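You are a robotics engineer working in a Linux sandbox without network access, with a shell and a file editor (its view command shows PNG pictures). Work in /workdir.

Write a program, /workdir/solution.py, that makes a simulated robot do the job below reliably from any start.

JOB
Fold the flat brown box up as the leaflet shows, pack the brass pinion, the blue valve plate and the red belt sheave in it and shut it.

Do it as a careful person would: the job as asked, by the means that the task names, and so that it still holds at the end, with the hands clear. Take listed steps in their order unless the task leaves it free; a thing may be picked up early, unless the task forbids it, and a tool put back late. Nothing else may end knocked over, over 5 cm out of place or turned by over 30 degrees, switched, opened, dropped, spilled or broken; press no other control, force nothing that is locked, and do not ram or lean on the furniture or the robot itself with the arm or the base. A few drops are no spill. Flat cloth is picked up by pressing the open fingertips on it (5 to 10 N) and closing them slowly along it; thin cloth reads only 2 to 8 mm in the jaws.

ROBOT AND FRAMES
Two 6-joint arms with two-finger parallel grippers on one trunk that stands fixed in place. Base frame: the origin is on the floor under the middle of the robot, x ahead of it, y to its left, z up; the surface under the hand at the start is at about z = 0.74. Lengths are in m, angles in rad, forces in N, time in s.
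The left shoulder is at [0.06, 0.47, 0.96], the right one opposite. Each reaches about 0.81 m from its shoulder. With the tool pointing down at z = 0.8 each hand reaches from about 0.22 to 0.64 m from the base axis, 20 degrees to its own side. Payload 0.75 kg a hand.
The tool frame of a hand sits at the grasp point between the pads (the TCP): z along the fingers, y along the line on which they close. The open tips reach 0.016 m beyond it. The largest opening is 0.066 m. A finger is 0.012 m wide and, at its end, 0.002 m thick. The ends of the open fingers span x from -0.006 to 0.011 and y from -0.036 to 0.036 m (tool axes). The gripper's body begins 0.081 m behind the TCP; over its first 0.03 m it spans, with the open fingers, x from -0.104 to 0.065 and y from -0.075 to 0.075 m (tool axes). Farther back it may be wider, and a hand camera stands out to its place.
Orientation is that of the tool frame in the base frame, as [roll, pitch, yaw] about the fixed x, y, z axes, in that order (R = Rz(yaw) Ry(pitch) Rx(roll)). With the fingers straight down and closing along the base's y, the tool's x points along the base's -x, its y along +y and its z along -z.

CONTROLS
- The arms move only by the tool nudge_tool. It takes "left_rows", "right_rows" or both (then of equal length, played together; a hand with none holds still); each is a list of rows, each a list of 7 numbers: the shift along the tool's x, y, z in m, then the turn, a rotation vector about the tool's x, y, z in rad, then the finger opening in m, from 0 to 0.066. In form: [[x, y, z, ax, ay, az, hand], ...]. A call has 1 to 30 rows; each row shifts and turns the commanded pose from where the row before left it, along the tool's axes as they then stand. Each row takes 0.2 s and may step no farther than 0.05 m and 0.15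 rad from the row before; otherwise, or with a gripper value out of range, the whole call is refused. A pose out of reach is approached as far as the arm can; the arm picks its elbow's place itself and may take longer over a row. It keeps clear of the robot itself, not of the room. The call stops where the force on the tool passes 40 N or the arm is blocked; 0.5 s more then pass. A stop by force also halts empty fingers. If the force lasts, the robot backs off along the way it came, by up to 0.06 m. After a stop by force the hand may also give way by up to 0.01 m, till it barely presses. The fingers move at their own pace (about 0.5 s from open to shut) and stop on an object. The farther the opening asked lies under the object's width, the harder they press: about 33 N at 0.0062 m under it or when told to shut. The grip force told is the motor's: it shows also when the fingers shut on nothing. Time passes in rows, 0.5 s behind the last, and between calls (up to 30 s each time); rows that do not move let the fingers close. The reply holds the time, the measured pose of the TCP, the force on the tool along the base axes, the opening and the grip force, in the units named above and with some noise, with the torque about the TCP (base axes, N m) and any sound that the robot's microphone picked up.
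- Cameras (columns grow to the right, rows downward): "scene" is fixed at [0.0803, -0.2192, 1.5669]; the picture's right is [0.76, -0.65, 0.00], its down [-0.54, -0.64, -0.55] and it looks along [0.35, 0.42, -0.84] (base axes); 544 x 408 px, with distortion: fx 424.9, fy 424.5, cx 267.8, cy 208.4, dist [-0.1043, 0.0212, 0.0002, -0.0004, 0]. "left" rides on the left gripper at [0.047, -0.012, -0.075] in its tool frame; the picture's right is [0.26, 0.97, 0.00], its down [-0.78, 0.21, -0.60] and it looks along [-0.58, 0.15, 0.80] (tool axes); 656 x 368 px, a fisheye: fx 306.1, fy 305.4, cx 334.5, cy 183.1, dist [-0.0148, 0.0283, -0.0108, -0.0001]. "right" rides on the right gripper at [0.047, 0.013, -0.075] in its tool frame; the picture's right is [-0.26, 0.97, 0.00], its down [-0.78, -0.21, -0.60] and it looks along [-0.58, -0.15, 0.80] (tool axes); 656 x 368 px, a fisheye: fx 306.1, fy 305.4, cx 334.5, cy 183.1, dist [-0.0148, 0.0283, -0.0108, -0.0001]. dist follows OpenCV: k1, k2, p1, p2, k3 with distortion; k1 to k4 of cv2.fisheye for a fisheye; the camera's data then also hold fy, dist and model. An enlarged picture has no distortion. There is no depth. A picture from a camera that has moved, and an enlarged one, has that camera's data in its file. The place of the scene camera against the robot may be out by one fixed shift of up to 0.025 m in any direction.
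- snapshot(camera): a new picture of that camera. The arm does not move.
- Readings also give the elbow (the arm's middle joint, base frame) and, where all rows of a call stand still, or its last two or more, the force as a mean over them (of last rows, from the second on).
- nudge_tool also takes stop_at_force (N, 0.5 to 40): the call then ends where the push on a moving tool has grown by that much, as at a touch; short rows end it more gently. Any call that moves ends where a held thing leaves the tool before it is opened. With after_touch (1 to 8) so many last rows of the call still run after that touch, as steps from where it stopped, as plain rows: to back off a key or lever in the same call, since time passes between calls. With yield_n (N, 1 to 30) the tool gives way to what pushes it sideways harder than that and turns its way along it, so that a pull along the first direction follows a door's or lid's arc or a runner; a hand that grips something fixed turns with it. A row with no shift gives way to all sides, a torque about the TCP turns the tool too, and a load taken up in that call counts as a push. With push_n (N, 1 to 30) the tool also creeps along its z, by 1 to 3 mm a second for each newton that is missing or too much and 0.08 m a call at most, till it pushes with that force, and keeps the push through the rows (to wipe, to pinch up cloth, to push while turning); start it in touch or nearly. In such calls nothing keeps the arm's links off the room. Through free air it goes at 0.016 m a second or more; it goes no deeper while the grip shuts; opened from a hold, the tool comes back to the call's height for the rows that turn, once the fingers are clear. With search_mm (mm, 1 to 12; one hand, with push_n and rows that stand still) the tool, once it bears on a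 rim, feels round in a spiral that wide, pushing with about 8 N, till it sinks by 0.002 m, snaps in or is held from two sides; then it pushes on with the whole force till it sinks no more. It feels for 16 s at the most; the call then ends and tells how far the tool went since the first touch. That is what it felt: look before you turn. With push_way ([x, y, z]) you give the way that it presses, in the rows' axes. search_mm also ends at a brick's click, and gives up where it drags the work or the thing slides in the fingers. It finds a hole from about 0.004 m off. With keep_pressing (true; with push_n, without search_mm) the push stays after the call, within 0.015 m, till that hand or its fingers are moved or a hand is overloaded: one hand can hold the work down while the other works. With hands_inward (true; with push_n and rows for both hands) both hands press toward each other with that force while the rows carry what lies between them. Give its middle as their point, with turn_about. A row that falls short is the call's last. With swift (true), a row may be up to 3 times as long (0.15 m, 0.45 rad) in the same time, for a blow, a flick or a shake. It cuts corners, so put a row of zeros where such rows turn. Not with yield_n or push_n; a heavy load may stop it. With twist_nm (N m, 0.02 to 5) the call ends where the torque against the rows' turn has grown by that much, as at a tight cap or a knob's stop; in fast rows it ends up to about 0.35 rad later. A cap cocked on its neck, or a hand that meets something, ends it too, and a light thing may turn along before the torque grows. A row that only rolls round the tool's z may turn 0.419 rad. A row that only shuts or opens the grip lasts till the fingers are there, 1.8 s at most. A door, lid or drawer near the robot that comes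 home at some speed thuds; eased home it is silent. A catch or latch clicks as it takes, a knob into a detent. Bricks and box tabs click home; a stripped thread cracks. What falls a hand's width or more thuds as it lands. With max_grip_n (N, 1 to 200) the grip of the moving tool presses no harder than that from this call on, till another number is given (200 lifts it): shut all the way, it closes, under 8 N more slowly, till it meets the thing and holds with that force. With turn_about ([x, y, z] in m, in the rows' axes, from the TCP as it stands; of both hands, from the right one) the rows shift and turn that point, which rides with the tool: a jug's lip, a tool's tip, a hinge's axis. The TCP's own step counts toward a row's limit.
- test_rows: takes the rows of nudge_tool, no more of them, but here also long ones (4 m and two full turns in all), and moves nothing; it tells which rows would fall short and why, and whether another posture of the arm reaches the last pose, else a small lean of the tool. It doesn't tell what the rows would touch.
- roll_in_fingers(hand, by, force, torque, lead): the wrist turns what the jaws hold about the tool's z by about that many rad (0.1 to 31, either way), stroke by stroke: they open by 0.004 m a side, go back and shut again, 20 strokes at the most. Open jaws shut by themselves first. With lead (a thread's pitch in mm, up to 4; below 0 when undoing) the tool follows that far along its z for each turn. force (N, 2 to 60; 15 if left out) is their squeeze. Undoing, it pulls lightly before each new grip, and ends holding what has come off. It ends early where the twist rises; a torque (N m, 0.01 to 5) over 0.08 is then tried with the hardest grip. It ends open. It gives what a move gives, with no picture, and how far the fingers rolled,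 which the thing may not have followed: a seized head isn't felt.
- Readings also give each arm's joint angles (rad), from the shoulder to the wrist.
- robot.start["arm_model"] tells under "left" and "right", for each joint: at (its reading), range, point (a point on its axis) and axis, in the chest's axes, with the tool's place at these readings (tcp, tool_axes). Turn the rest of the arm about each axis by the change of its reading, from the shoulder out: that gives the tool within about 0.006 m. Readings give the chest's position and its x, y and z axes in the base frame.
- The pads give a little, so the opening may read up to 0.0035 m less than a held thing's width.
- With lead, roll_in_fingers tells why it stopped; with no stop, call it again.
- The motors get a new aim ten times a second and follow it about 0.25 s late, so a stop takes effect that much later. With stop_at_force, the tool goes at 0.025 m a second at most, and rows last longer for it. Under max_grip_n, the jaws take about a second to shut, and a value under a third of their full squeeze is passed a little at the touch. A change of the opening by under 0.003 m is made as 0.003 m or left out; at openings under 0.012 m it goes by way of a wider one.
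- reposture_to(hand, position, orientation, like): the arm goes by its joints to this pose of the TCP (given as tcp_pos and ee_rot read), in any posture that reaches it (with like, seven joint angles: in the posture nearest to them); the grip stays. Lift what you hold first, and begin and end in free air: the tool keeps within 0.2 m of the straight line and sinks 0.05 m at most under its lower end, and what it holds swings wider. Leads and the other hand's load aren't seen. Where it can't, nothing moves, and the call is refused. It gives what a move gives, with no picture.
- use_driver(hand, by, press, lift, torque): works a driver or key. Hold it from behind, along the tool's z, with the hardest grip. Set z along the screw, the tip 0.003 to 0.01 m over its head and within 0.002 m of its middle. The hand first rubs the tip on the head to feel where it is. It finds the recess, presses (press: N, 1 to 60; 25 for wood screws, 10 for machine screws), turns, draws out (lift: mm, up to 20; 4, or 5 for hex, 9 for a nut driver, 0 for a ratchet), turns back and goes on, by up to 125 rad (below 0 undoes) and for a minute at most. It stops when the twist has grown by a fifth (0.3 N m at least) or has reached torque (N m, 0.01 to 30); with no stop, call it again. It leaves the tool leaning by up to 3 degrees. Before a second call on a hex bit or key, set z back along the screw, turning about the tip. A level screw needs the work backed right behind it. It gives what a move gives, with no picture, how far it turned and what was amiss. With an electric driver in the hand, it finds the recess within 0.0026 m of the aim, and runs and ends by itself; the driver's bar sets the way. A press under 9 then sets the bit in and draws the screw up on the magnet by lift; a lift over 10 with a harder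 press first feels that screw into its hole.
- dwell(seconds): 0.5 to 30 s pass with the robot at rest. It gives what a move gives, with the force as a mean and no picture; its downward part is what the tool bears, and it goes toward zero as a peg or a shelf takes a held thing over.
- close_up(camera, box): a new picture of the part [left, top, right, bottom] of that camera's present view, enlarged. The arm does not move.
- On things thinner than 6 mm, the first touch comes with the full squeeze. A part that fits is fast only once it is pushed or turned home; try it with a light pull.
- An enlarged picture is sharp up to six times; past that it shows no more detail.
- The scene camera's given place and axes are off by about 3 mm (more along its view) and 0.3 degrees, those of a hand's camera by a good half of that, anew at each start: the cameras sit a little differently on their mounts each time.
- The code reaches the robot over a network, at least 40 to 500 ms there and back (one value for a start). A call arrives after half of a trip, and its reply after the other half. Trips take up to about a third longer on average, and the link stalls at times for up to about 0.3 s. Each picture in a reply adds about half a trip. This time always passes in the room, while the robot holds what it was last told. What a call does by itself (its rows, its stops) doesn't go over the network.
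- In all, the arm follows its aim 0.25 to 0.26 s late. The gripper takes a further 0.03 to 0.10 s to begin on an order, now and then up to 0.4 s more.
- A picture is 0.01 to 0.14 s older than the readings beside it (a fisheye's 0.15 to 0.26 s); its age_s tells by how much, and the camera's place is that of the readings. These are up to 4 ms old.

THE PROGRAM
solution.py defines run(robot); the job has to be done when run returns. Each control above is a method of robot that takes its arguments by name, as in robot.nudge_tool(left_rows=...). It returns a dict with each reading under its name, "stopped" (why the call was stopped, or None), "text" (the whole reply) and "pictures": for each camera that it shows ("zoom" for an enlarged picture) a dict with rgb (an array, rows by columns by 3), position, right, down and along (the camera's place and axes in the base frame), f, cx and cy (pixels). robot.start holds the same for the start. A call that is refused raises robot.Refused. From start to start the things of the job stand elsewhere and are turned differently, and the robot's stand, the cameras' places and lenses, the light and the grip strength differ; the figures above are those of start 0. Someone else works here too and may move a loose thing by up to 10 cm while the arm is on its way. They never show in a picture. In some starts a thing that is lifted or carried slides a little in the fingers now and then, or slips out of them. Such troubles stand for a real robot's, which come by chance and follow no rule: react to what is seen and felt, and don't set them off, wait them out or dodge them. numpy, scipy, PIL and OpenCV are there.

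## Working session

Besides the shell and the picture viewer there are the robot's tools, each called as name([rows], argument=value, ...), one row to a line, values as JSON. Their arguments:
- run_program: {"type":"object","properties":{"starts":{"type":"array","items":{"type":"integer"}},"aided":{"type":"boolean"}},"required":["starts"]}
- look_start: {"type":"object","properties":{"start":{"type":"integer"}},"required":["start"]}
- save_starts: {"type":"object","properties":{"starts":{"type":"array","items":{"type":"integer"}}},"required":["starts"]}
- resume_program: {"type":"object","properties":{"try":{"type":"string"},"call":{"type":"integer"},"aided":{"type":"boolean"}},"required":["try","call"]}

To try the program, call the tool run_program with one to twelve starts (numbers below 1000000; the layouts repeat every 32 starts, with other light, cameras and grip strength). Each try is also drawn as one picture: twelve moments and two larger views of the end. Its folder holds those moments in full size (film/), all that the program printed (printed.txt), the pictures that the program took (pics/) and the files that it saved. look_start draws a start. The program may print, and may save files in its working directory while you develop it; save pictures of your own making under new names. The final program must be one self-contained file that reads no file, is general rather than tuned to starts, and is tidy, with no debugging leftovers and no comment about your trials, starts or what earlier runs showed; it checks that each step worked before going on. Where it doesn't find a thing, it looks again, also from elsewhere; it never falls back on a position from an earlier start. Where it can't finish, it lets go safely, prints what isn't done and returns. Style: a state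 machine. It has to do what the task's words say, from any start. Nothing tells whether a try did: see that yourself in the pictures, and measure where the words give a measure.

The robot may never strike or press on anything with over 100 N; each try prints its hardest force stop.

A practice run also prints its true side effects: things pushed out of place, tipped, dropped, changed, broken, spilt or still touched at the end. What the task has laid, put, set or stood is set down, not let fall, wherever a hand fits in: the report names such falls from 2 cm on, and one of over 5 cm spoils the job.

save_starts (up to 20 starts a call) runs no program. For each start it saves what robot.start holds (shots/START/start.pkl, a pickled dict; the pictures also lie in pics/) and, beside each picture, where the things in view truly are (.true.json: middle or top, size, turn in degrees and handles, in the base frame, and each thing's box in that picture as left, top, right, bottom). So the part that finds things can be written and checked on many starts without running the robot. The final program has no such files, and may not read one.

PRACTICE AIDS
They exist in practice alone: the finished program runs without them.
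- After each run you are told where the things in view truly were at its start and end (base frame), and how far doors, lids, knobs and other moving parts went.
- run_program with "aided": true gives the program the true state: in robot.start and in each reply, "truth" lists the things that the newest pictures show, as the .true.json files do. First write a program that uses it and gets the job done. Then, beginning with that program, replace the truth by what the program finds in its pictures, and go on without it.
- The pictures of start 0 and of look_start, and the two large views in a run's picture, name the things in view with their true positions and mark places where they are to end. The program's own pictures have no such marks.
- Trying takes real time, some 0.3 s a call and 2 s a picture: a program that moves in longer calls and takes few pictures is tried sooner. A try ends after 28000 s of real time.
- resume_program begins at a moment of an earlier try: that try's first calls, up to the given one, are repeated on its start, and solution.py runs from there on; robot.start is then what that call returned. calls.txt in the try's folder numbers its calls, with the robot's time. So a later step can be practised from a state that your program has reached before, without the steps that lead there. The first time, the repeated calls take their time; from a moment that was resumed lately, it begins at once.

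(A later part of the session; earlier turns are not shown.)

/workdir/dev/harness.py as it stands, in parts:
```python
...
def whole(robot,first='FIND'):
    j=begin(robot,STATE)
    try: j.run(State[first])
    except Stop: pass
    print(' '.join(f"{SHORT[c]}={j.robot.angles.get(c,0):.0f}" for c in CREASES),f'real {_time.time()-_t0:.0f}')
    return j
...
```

```bash
cd /workdir && cat dev/70_lid.py dev/80_job.py dev/harness.py
```

```text
LID_FOLDS = [("back wall", 0, 70), ("lid", -9, 60), ("back wall", 0, 70)]
SHUT, AJAR = {"back wall": 87, "lid": 92, "flap": 87}, {"back wall": 49, "lid": 45, "flap": 58}


class Shutting(Card):
    """From the tray to the shut box."""

    def tow(self, x, y):
        """Hooks the right fingertips behind the front wall and draws the tray there."""
        arm = self.right
        for _ in range(3):
            way = np.r_[(x, y) - self.box.origin[:2], 0]
            if way[1] > -0.02:
                return
            self.hover(arm, self.box.at(0, -42, 0), self.tool(0, 8, 0), 0.0)
            arm.line(self.box.at(0, -42, 30), pace=0.012)
            arm.line(self.box.at(0, -54, 30) + way, force=2 * unit(way), pace=0.012)
            arm.line(self.box.at(0, -44, 30) + way, force=np.zeros(3), rows=2)
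            self.rise(arm, TABLE + 0.12)
            self.box.origin = self.box.origin + way
            self.look(10, 5, LID_FOLDS)
        raise Trouble("the tray does not come along")

    def raise_back(self):
        """Gets under the lid's edge and swings it up until the back wall stands against the ears."""
        arm, holder, lean = self.left, self.right, (8, -18, 100)
        self.straighten()
        self.hover(arm, self.box.at(0, 230, 0), self.tool(*lean), OPEN)
        self.pin(holder, 0, -30, self.tool(0, 15, 0))
        self.shift(holder, 0.39, -0.01)
        self.check_hold(holder, LID_FOLDS)
        if self.box.on("flap", 0, 302)[2] < TABLE + 0.014:
            flap = Flap(self.box, "back wall", 0, 225.5, self.tool(*lean), OPEN)
            self.raise_edge(arm, holder, flap, 11, 29)
            self.let_down(arm, holder, flap)
        self.pin(holder, 0, -73, self.tool(0, 32, 0), 15, 48)
        flap = Flap(self.box, "back wall", 0, 225.5, self.tool(0, -45, 90), OPEN)
        self.get_under(arm, flap, 0.204)
        for degrees in np.r_[3:20:3, 20:113:4]:
            arm.line(flap.tip(degrees, 0.2), force=1.2 * flap.spoke(degrees + 90), pace=0.03)
        arm.wait(6)
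        self.probe('top')  #dev
        for degrees in range(105, 44, -10):
            arm.line(flap.tip(degrees, 0.2), force=np.zeros(3), pace=0.045)
        arm.line(flap.tip(35, 0.26), pace=0.04)
        self.tracker.expect("back wall", 46, 8)
        self.tracker.expect("lid", 15, 8)
        self.look(folds=LID_FOLDS)
        if self.box.angle["back wall"] < 25:
            raise Trouble("the back wall did not come up")

    def get_under(self, arm, flap, radius):
        """Slides the outer finger in under the lid from behind."""
        outside = flap.tip(0, 0.236) + 0.005 * UP
        self.hover(arm, outside, flap.axes, OPEN, TABLE + 0.12)
        arm.line(outside + 0.015 * UP, pace=0.025)
        arm.line(outside, pace=0.008)
        arm.line(flap.tip(0, radius) + 0.005 * UP, pace=0.01)
        self.arms.level()

    def lay_lid(self, u, v):
        """The right hand presses the lid down on the table and holds it there."""
        arm = self.right
        angles = {crease: self.box.angle[crease] for crease in ("back wall", "lid")}
        path = [self.box.copy({crease: angle * share for crease, angle in angles.items()}).on("lid", u, v, 3)
                for share in np.linspace(1.3, 0, 3 + int(abs(sum(angles.values())) / 4))]
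        self.hover(arm, path[0], self.tool(0, 26, 0), 0.0)
        for tip in path:
            arm.line(tip)
        self.probe('laid')  #dev
        self.land(arm, self.box.at(u, v, 2), 25)
        for crease in angles:
            self.tracker.expect(crease, 0, 2)

    def fold_wings(self):
        self.stand_by(self.left)
        self.tow(0.41, -0.13)
        self.lay_lid(0, 140)
        self.shift(self.right, 0.425, -0.13)
        for sign in SIDES:
            lean = (-11 * sign, -28 if sign > 0 else -22, 180 + 10 * sign)
            self.hover(self.left, self.box.at(0, 280, 0), self.tool(*lean), OPEN)
            self.hover(self.left, self.box.at(100 * sign, 195, 0), self.tool(*lean), OPEN)
            self.check_hold(self.right)
            self.fold_up(SIDES[sign] + " wing", 38.5, (195, lean, OPEN), (222, lean, 0.03), 86, 91, 0.13)

    def fold_flap(self):
        """The flap is left half way: its spring is what keeps the lid shut."""
        lean = (8, -18, 100)
        self.hover(self.left, self.box.at(0, 310, 0), self.tool(*lean), OPEN)
        self.arms.level()
        self.lay_lid(-25, 178)
        self.look()
        self.fold_up("flap", 37, (5, lean, OPEN), (40, (0, -26, 90), 0.024), 42, 50, 0.2)

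    def on_flap(self, lid, flap, radius):
        """The place on the flap's outer face, so many mm from its crease, with the back wall upright."""
        return self.box.copy({"back wall": 90, "lid": lid, "flap": flap}).on("flap", 0, 265 + radius, -1.5)

    def swing_lid(self, arm, holder):
        """Gets one finger behind the lid and swings it over the tray, the back wall first."""
        box = self.box
        flap = Flap(box, "back wall", 0, 225.5, self.tool(0, -45, 90), OPEN)
        back, first = box.angle["back wall"], box.angle["back wall"] + box.angle["lid"]
        if first < 40:
            self.get_under(arm, flap, 0.169)
        else:
            arm.swing(box.on("lid", 0, 243, -40) - flap.finger, flap.axes, OPEN)
        for total in np.linspace(first, 150, int((150 - first) / 5)):
            wall = np.interp(total, (first, max(120, first + 40)), (back, 90))
            spot = box.copy({"back wall": wall, "lid": total - wall}).on("lid", 0, 243, -1.5)
            arm.line(spot - flap.finger, force=box.way(0, -sin(total), cos(total)), pace=0.03)
            if total > 112 and holder.last.force.any():
                self.arms.level()
                holder.line(force=np.zeros(3), rows=2)
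                holder.line(box.at(0, -90, 70))
                holder.line(box.at(0, -170, 100), pace=0.04)
                self.arms.level()
                holder.swing(box.at(0, -170, 130), self.tool(0, 22, 90), 0.036)
        arm.line(spot, opening=0.0, rows=4)
        arm.line(box.copy({"back wall": 90, "lid": 61}).on("lid", 0, 225, -1.5), self.tool(0, -60, 90))
        self.arms.level()

    def astride(self, arm, point, finger, lean, opening, push, **how):
        """Moves the front (-1) or rear (1) fingertip of a hand that opens along the box to a point."""
        across = self.box.way(0, cos(lean), sin(lean))
        arm.line(point - finger * across * opening / 2, self.tool(0, lean, 90), opening, self.box.way(0, *push), **how)

    def tuck_flap(self, arm, other):
        """One finger bends the flap in behind the front wall, the other keeps the lid down; the other hand backs the box."""
        box, go = self.box, partial(self.astride, arm)
        go(box.at(0, -140, 135), -1, 22, 0.036, (0, 0), pace=0.03)
        self.arms.play()
        _, v, w = box.local(other.pose[0])
        lid, rest = np.degrees(np.arctan2(76.5 - v, w - 48)), box.angle["flap"]
        self.probe(f'swung {lid:.1f}')  #dev
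        if lid < 54:
            raise Trouble("the lid meets something on its way down")
        go(self.on_flap(lid, rest, 19) + box.way(0, -0.01, 0.02), -1, 22, 0.036, (0, 0))
        go(self.on_flap(lid, rest, 19), -1, 22, 0.036, (0, 0), pace=0.007)
        go(self.on_flap(lid + 1, rest + 14, 19), -1, 22, 0.036, (1.2, -1), rows=4)
        self.arms.level()
        self.probe('taken')  #dev
        other.line(other.target[0] + box.way(0, 0.025, 0.01), force=np.zeros(3), rows=2)
        other.line(box.at(0, 100, 75), self.tool(0, -45, 90), pace=0.035)
        other.line(box.at(0, 95, 32), pace=0.02)
        other.line(box.at(0, 79, 32), force=box.way(0, -2, 0), pace=0.005)
        self.arms.level()
        self.probe('stop')  #dev
        go(self.on_flap(66, 105, 19), -1, 22, 0.036, (6, -2), rows=7)
        other.line(force=box.way(0, -5, 0), rows=7)
        arm.wait(2)
        self.probe('bent')  #dev
        for lid in np.linspace(66, 77, 7)[1:]:
            go(self.on_flap(lid, 105, 19), -1, np.interp(lid, (66, 72), (22, 18)), 0.036, (6, -2))
        arm.wait(2)
        self.probe('in')  #dev
        self.arms.level()
        other.line(force=box.way(0, -1, 0), rows=3)
        for share in np.linspace(0, 1, 4):
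            go(box.at(0, -29, 64), 1, 16 - 16 * share, 0.036 + 0.01 * share, (4 * (1 - share), -2))
        self.probe('free')  #dev
        go(box.at(0, -28, 48), 1, 0, 0.046, (0, -4), pace=0.004)
        go(box.at(0, -72.5, 47), -1, 6, 0.046, (0, -18), rows=4)
        arm.wait(3)
        self.probe('down')  #dev

    def shut_lid(self):
        self.stand_by(self.left)
        self.pin(self.right, 0, -73, self.tool(0, 20, 0), 20, 48)
        self.shift(self.right, 0.39, max(-0.01, self.box.origin[1]))
        self.check_hold(self.right, LID_FOLDS)
        self.swing_lid(self.left, self.right)
        for crease, angle in AJAR.items():
            self.tracker.expect(crease, self.box.angle[crease] if crease == "flap" else angle, 8)
        self.tuck_flap(self.right, self.left)
        self.left.line(self.box.at(0, 110, 45), force=np.zeros(3))
        self.stand_by(self.left, self.right)
        self.left.wait(10)
        for crease, angle in SHUT.items():
            self.tracker.expect(crease, angle, 2 if crease == "back wall" else 6)
        guesses = [{**SHUT, "lid": lid} for lid in range(92, 70, -4)] + [AJAR]
        scores = self.tracker.scan(self.look(8, 3), guesses)
        self.note('shut', np.round(scores - scores.max()))  #dev
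        seen = guesses[np.argmax(scores > scores.max() - 300)]
        for crease, angle in seen.items():
            self.tracker.expect(crease, angle, 4)
        if seen["lid"] < 88:
            raise Trouble("the lid did not stay down")


class State(Enum):
    FIND = "find the box"
    CLEAR = "put the parts aside"
    PLACE = "slide the box into reach"
    FAR_SIDE = "fold up the far side"
    NEAR_SIDE = "fold up the near side"
    BACK_EARS = "turn in the back ears"
    FRONT_EARS = "turn in the front ears"
    FRONT_WALL = "roll the front wall over the ears"
    BACK_WALL = "raise the back wall"
    PACK = "pack the three parts"
    WINGS = "fold the lid's wings"
    FLAP = "fold the lid's flap"
    SHUT = "shut the lid"
    DONE = "done"


ORDER = list(State)
TRIES = 4


class Job(Folding, Packing, Shutting):
    """The state machine. A step that has checked its work leads to the next state; one in trouble is done again."""

    def find_box(self):
        """Finds the blank, then learns the errors of the arms by looking at it from several postures."""
        box, share = self.tracker.search([self.scene], 180, np.inf)
        self.note('share', share)  #dev
        if share < 0.4:
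            self.stand_by(self.left, self.right)
            self.arms.play()
            box, share = self.tracker.search([self.view(arm) for arm in (None, *self.arms.both)], 180, np.inf)
        if share < 0.25:
            raise Trouble("the box is not to be seen")
        self.tracker.box = box
        self.tracker.loosen(30, 4)
        for lean, spin, height in ((0, 0, 0.20), (40, -80, 0.10), (15, 80, 0.12), (45, 20, 0.09)):
            for arm in self.arms.both:
                axes = rz(-arm.side * (1.0 + lean / 80)) @ ry(-np.radians(lean)) @ DOWN @ rz(np.radians(spin))
                arm.swing(np.array([0.38, 0.08 + 0.14 * arm.side, TABLE + height]), axes)
            self.look(0, 0, calibrating=True)

    def step(self, state):
        return {State.FIND: self.find_box,
                State.CLEAR: self.clear_ground,
                State.PLACE: partial(self.line_up, 0.385, 0.09),
                State.FAR_SIDE: partial(self.fold_side, 1),
                State.NEAR_SIDE: partial(self.fold_side, -1),
                State.BACK_EARS: partial(self.fold_ears, "back"),
                State.FRONT_EARS: partial(self.fold_ears, "front"),
                State.FRONT_WALL: self.fold_front,
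                State.BACK_WALL: self.raise_back,
                State.PACK: self.pack_all,
                State.WINGS: self.fold_wings,
                State.FLAP: self.fold_flap,
                State.SHUT: self.shut_lid}[state]

    def let_go(self):
        """Takes both hands off the work and looks at it afresh."""
        for _ in range(3):
            with suppress(Trouble, self.robot.Refused):
                for arm in self.arms.both:
                    arm.steps = []
                self.stand_by(self.left, self.right)
                self.look(20, 5)
                return

    def run(self, state=State.FIND):
        troubles = Counter()
        while state is not State.DONE and troubles[state] < TRIES:
            self.entered(state)  #dev
            try:
                self.step(state)()
                state = ORDER[ORDER.index(state) + 1]
            except (Trouble, self.robot.Refused) as trouble:
                print(f"Trying to {state.value}: {trouble}")
                troubles[state] += 1
                self.let_go()
        left = [later.value for later in ORDER[ORDER.index(state):-1]]
        print("Not done: " + ", ".join(left) if left else "The box is folded, packed and shut.")


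class Counted:
    angles={}; seen={}; things={}
    def __init__(s, robot, n=0): s._r=robot; s.start=robot.start; s.Refused=robot.Refused; s.n=n
    def __getattr__(s,k):
        f=getattr(s._r,k)
        def g(**kw):
            s.n+=1; r=f(**kw); s.angles.update(true_angles(r)); s.things.update(truth(r))
            if 'flat brown box' in truth(r): s.seen['truth']=r['truth']
            if 'clock' in r: s.seen['clock']=r['clock']
            if r.get('heard'): log('   HEARD',s.n,r['heard'])
            return r
        return g
import builtins, time as _time
VERBOSE=False; STOP=None; _t0=_time.time()
def log(*a):
    with open('log.txt','a') as f: builtins.print(*a,file=f)
    if VERBOSE: builtins.print(*a)
def print(*a,**k):
    with open('log.txt','a') as f: builtins.print('!!',*a,file=f)
    builtins.print(*[str(x)[:170] for x in a])
class Stop(BaseException): pass
def save(job,name):
    job.arms.play()
    r=job.robot; rep=job.arms.reply; job.arms.reply={k:v for k,v in rep.items() if k!='pictures'}
    def flat(o): return {k:v for k,v in o.__dict__.items() if k not in ('robot','arms','left','right','both','tracker','box','scene','parts','views')}
    pickle.dump(dict(n=r.n,parts=[(p.place,p.yaw) for p in job.parts],scene={k:v for k,v in job.scene.picture.items() if k!='rgb'},job=flat(job),arms=flat(job.arms),tracker=flat(job.tracker),box=flat(job.box),angles=dict(r.angles),left={**flat(job.left),'done':tuple(job.left.done)},right={**flat(job.right),'done':tuple(job.right.done)}),open(f'state_{r.n}_{name}.pkl','wb'))
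    log(f'## call {r.n} {name} real {_time.time()-_t0:.0f}')
def entered(job,state):
    save(job,state.name)
    if state.name==STOP: raise Stop
Hands.entered=entered; Hands.note=lambda s,*a: log('  ',*a)
def begin(robot,state=None):
    C=Counted(robot)
    if state:
        import base64; S=pickle.loads(base64.b64decode(state)); C.n=S['n']; C.angles.update(S.get('angles',{}))
        C.start={**S['arms']['reply'],'pictures':{'scene':{**S['scene'],'rgb':np.zeros((408,544,3),np.uint8)}}}
    job=Job(C)
    if state:
        for k,o in dict(job=job,arms=job.arms,left=job.left,right=job.right,tracker=job.tracker,box=job.box).items(): o.__dict__.update(S[k])
        for a in job.arms.both: a.done=Step(*a.done)
        for p,x in zip(job.parts,S.get('parts',[])): p.place,p.yaw=x
    return job
def whole(robot,first='FIND'):
    j=begin(robot,STATE)
    try: j.run(State[first])
    except Stop: pass
    print(' '.join(f"{SHORT[c]}={j.robot.angles.get(c,0):.0f}" for c in CREASES),f'real {_time.time()-_t0:.0f}')
    return j
def rep(job,tag,*arms):
    log('  ',tag,tdiff(job.arms.reply),*[f"| {a.name[0]} {np.round(job.box.local(a.pose[0])).astype(int)} e{np.round(job.box.axes.T@(a.pose[0]-a.target[0])*1000).astype(int)} F{np.round(job.box.axes.T@a.force).astype(int)} g{a.opening*1000:.1f}".replace('  ',' ').replace('[ ','[') for a in arms])
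def zoom(job,name,size=0.13,at=(0,0,20)):
    im=job.overview(job.box.at(*at),size).picture['rgb']; cv2.imwrite(f'z_{job.robot.n:03d}_{name}.png',np.asarray(im)[...,::-1])
def err(job):
    r=job.robot.seen; B=truth(r).get('flat brown box'); b=job.box
    s=f"t={r.get('clock',0):.0f} "
    if B: s+=f"d{np.round((b.origin[:2]-B['centre'][:2])*1000).astype(int)}{np.degrees(b.yaw)-B['yaw']:.0f} @{B['centre'][:2]}{B['yaw']:.0f}"+(f" TILT{B['tilt']}" if B['tilt'] else '')
    else: s+=f"est@{np.round(b.origin[:2],3)}{np.degrees(b.yaw):.0f}"
    for c,a in b.angle.items():
        t=job.robot.angles.get(c,0); was=job.said.get(c,(0,0))
        if abs(a-was[1])>=2 or abs(t-was[0])>=2: s+=f" {SHORT[c]}={t:.0f}/{a:.0f}"+(f"({job.tracker.doubt(c):.0f})" if job.tracker.doubt(c)>2.5 else ''); job.said[c]=t,a
    return s
_look=Hands.look
def look(self,*a,**k):
    n=self.robot.n; views=_look(self,*a,**k)
    ims=[draw(self.tracker,v) for v in views]; ims=[cv2.resize(i,(int(i.shape[1]*400/i.shape[0]),400),interpolation=cv2.INTER_AREA) for i in ims]
    cv2.imwrite(f'd_{self.robot.n:03d}.jpg',np.hstack(ims)[...,::-1])
    if not isinstance(next(iter(self.__dict__.setdefault('said',{}).values()),()),tuple): self.said={}
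    log(f'look {self.robot.n}',self.fits,f'm{self.misfit:.2f}',err(self)); return views
Hands.look=look
def probe(self,tag):
    if PROBE is True or str(tag).split()[0] in PROBE or not any(a.steps for a in self.arms.both):
        self.arms.play(); rep(self,tag,*([a for a in self.arms.both if a.done.force[2]>-14 and a.target[0][2]<TABLE+0.19] or self.arms.both))
Hands.probe=probe; PROBE=[]
_told={}
def tdiff(r):
    B=truth(r).get('flat brown box',{}); now={SHORT[c]:round(a) for c,a in true_angles(r).items()}
    now={k:v for k,v in now.items() if abs(_told.get(k,0)-v)>=2}
    if B and (B['tilt'] or np.hypot(*np.subtract(B['centre'][:2],_told.get('xy',(0,0))))>0.0025): now['@']=f"{B['centre'][:2]}{B['yaw']:.0f}"+(f"T{B['tilt']}" if B['tilt'] else ''); _told['xy']=B['centre'][:2]
    _told.update(now); return ' '.join(f'{k}={v}' for k,v in now.items())
def halted(self,moving,stop): log('   HALT',stop[:40],[(a.name,np.round(a.force).tolist(),round(a.opening*1000,1)) for a in self.both])
Arms.halted=halted
def found(self,part,near,far):
    T=self.robot.things.get(part.name)
    def f(x): return f"{x[0]:.2f}"+('' if x[1] is None or x[0]<0.5 else f"{np.round((x[1][:2]-T['centre'][:2])*1000).astype(int)}"+('' if part.round else f"{(np.degrees(x[2])-T['yaw']+90)%180-90:.0f}") if T else f"{np.round(x[1][:2],3)}")
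    self.__dict__.setdefault('ftxt',[]).append(f"{part.paint} {T['centre'][:2] if T else ''} {f(near)} {f(far)}")
    if part is self.parts[-1]: log('  seen',self.robot.n,' | '.join(self.__dict__.pop('ftxt')))
Hands.found=found
```

```bash
cd /workdir && cat dev/60_pack.py; dev/mk <<'E'
PROBE=['peak','rolled','top','in','ear']
def run(robot): whole(robot)
E
```

```text
LEAN = 15
BODY = np.array([(x, y, -0.094) for x in (-0.034, 0.03) for y in (-0.075, 0.075)]
                + [(0.064, y, -0.084) for y in (-0.028, 0.028)] + [(-0.118, y, -0.096) for y in (-0.022, 0.022)])
LOOKOUTS = [(0.27, -0.32), (0.28, -0.12), (0.42, -0.34), (0.36, 0.0)]
PARKING = [np.array([x, y, TABLE + THICK]) for x in np.arange(0.32, 0.57, 0.02) for y in (-0.23, -0.27, -0.31)]


def leaning(heading):
    """Tool axes that lean toward a heading and close across it."""
    return rz(heading) @ ry(-np.radians(LEAN)) @ DOWN


class Packing(Hands):
    def survey(self, *needed):
        """Finds the parts; for those needed it looks again from elsewhere."""
        missing = set(needed)
        for lookout in [None] + LOOKOUTS:
            if lookout:
                point = np.array([*lookout, TABLE + 0.2])
                self.hover(self.right, point, self.upright(self.right, point, 0), OPEN, point[2])
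            self.arms.play()
            views = self.view(self.right), self.view()
            for part in self.parts:
                near, far = (part.find(view, self.box) for view in views)
                share, place, yaw = near if near[0] > min(0.7, far[0]) else far
                self.found(part, near, far)  #dev
                if share > 0.55:
                    part.place, part.yaw = place, yaw
                    missing.discard(part)
            if not missing:
                return
        raise Trouble(f"the {missing.pop().name} is not to be seen")

    def room(self, part, points, box=True):
        """How far these points keep from the other parts and from the box."""
        outlines = [other.footprint for other in self.parts if other is not part] + ([self.box.footprint] if box else [])
        return min(-cv2.pointPolygonTest(np.float32(outline), (point[0], point[1]), True)
                   for outline in outlines for point in points)

    def grip(self, part, place):
        """The room that the handiest grip on the part would have there, and the tool's axes for it."""
        shoulder, grips = self.right.shoulder, []
        outward = np.arctan2(*(place - shoulder)[1::-1])
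        for turn in np.radians(np.arange(-90, 91, 15)) if part.round else [wrap(2 * (part.yaw - outward)) / 2]:
            axes = leaning(outward + turn)
            tip = place - 0.013 * UP
            fingers = [tip + side * 0.036 * axes[:, 1] for side in (-1, 1)]
            room = min(0.572 - np.linalg.norm(tip - (HAND + TIP[2]) * axes[:, 2] - shoulder),
                       (tip + BODY @ axes.T)[:, 0].min() - 0.19,
                       self.room(part, fingers, self.box.angle["far side"] > 45) - 0.012, 0.02)
            grips.append((room - 0.002 * abs(turn), axes))
        return max(grips, key=lambda grip: grip[0])

    def approach(self, part, axes, opening):
        """Goes over a part and tells whether it still lies there."""
        expected = part.place
        self.hover(self.right, expected - 0.075 * axes[:, 2] + 0.012 * axes[:, 0], axes, opening)
        self.survey(part)
        return np.linalg.norm(part.place - expected) < 0.015

    def back_off(self, part):
        """Rises from a part and looks where it lies now."""
        arm = self.right
        self.rise(arm)
        tip, axes = arm.target
        arm.line(tip + 0.04 * axes[:, 0] + 0.02 * UP, opening=OPEN)
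        self.survey(part)

    def slide(self, part, goal):
        """Draws a part over its support with the fingertips on its top."""
        arm = self.right
        axes = self.upright(arm, part.place, 0) if part.place[0] > 0.3 else self.tool(-20, 0, 90)
        if self.approach(part, axes, 0.022):
            arm.line(part.place + 0.025 * UP)
            self.land(arm, part.place - 0.001 * UP, 8)
            self.probe('on')  #dev
            way = (goal - part.place) * (1, 1, 0)
            arm.line(force=arm.last.force + 3 * unit(way))
            arm.line(arm.target[0] + way, pace=0.012)
            arm.wait(1)
            self.probe('slid')  #dev
            self.back_off(part)

    def handier(self, part):
        """A place near the part, with a free way to it, where it is easier to take."""
        def worth(goal):
            clear = self.room(part, np.linspace(part.place, goal, 5)[1:]) - part.radius
            return min(self.grip(part, goal)[0], 0.01) + min(clear, 0.005) - 0.05 * np.linalg.norm(goal - part.place)

        return max((part.place + far * np.array([*way, 0]) for far in (0.03, 0.06, 0.09) for way in CIRCLE), key=worth)

    def pick(self, part):
        """Tries to take a part and tells whether the fingers hold it."""
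        arm = self.right
        room, axes = self.grip(part, part.place)
        if room < 0:
            self.slide(part, self.handier(part))
            return False
        if not self.approach(part, axes, OPEN):
            return False
        axes = axes if part.round else self.grip(part, part.place)[1]
        tip = part.place - 0.012 * UP + 0.002 * np.cross(axes[:, 1], UP)
        arm.line(tip + 0.025 * UP, axes, pace=0.02)
        arm.line(tip, pace=0.008)
        arm.wait(1)
        self.probe('down')  #dev
        arm.wait(5, 0.0)
        self.arms.play()
        self.probe('shut')  #dev
        if abs(arm.opening - part.width) < 0.006:
            return True
        arm.wait(3, OPEN)
        self.back_off(part)
        return False

    def set_down(self, tip, axes, height):
        arm = self.right
        self.rise(arm, TABLE + height)
        arm.line(np.r_[tip[:2], TABLE + height], axes, pace=0.03)
        arm.line(tip + 0.015 * UP, pace=0.015)
        arm.line(tip, pace=0.005)
        arm.line(force=-3 * UP, rows=2)
        self.arms.play(carrying=True)
        self.probe('set')  #dev

    def carry(self, part, goal, heading, height):
        """Takes the part in the fingers to a place of its top's middle, or back if the way is barred."""
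        arm = self.right
        tip, axes = arm.target
        try:
            self.set_down(goal + (tip[2] - part.place[2]) * UP, leaning(heading), height)
        except Trouble as trouble:
            print(f"Carrying the {part.name}: {trouble}")
            if arm.opening > part.width - 0.008:
                self.set_down(tip, axes, height)
        arm.line(opening=part.width + 0.012, force=np.zeros(3), rows=4)
        self.back_off(part)

    def park(self, part):
        """Puts a part aside, clear of the ground that the folding takes."""
        for _ in range(8):
            if part.footprint[:, 1].max() < -0.185 and self.grip(part, part.place)[0] > 0:
                return
            if self.pick(part):
                goal = max(PARKING, key=lambda goal: min(self.room(part, [goal]), 0.07) - 0.03 * np.linalg.norm(goal - part.place))
                self.carry(part, goal, np.arctan2(*(goal - self.right.shoulder)[1::-1]), 0.04)
        raise Trouble(f"the {part.name} could not be put aside")

    def pack(self, part):
        for _ in range(8):
            u, v, _ = self.box.local(part.place)
            if np.hypot(u - part.spot[0], v - part.spot[1]) < 12:
                return
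            if abs(u) < 88 and abs(v) < 72:
                self.slide(part, self.box.at(*part.spot, 21))
            elif self.pick(part):
                self.carry(part, self.box.at(*part.spot, 21), self.box.yaw + np.pi / 2, 0.07)
        raise Trouble(f"the {part.name} could not be packed")

    def clear_ground(self):
        self.stand_by(self.left)
        self.survey(*self.parts)
        for part in sorted(self.parts, key=lambda part: part.place[1]) + self.parts:
            self.park(part)

    def pack_all(self):
        self.stand_by(self.right)
        self.look()
        self.survey(*self.parts)
        for part in self.parts * 2:
            self.pack(part)
```

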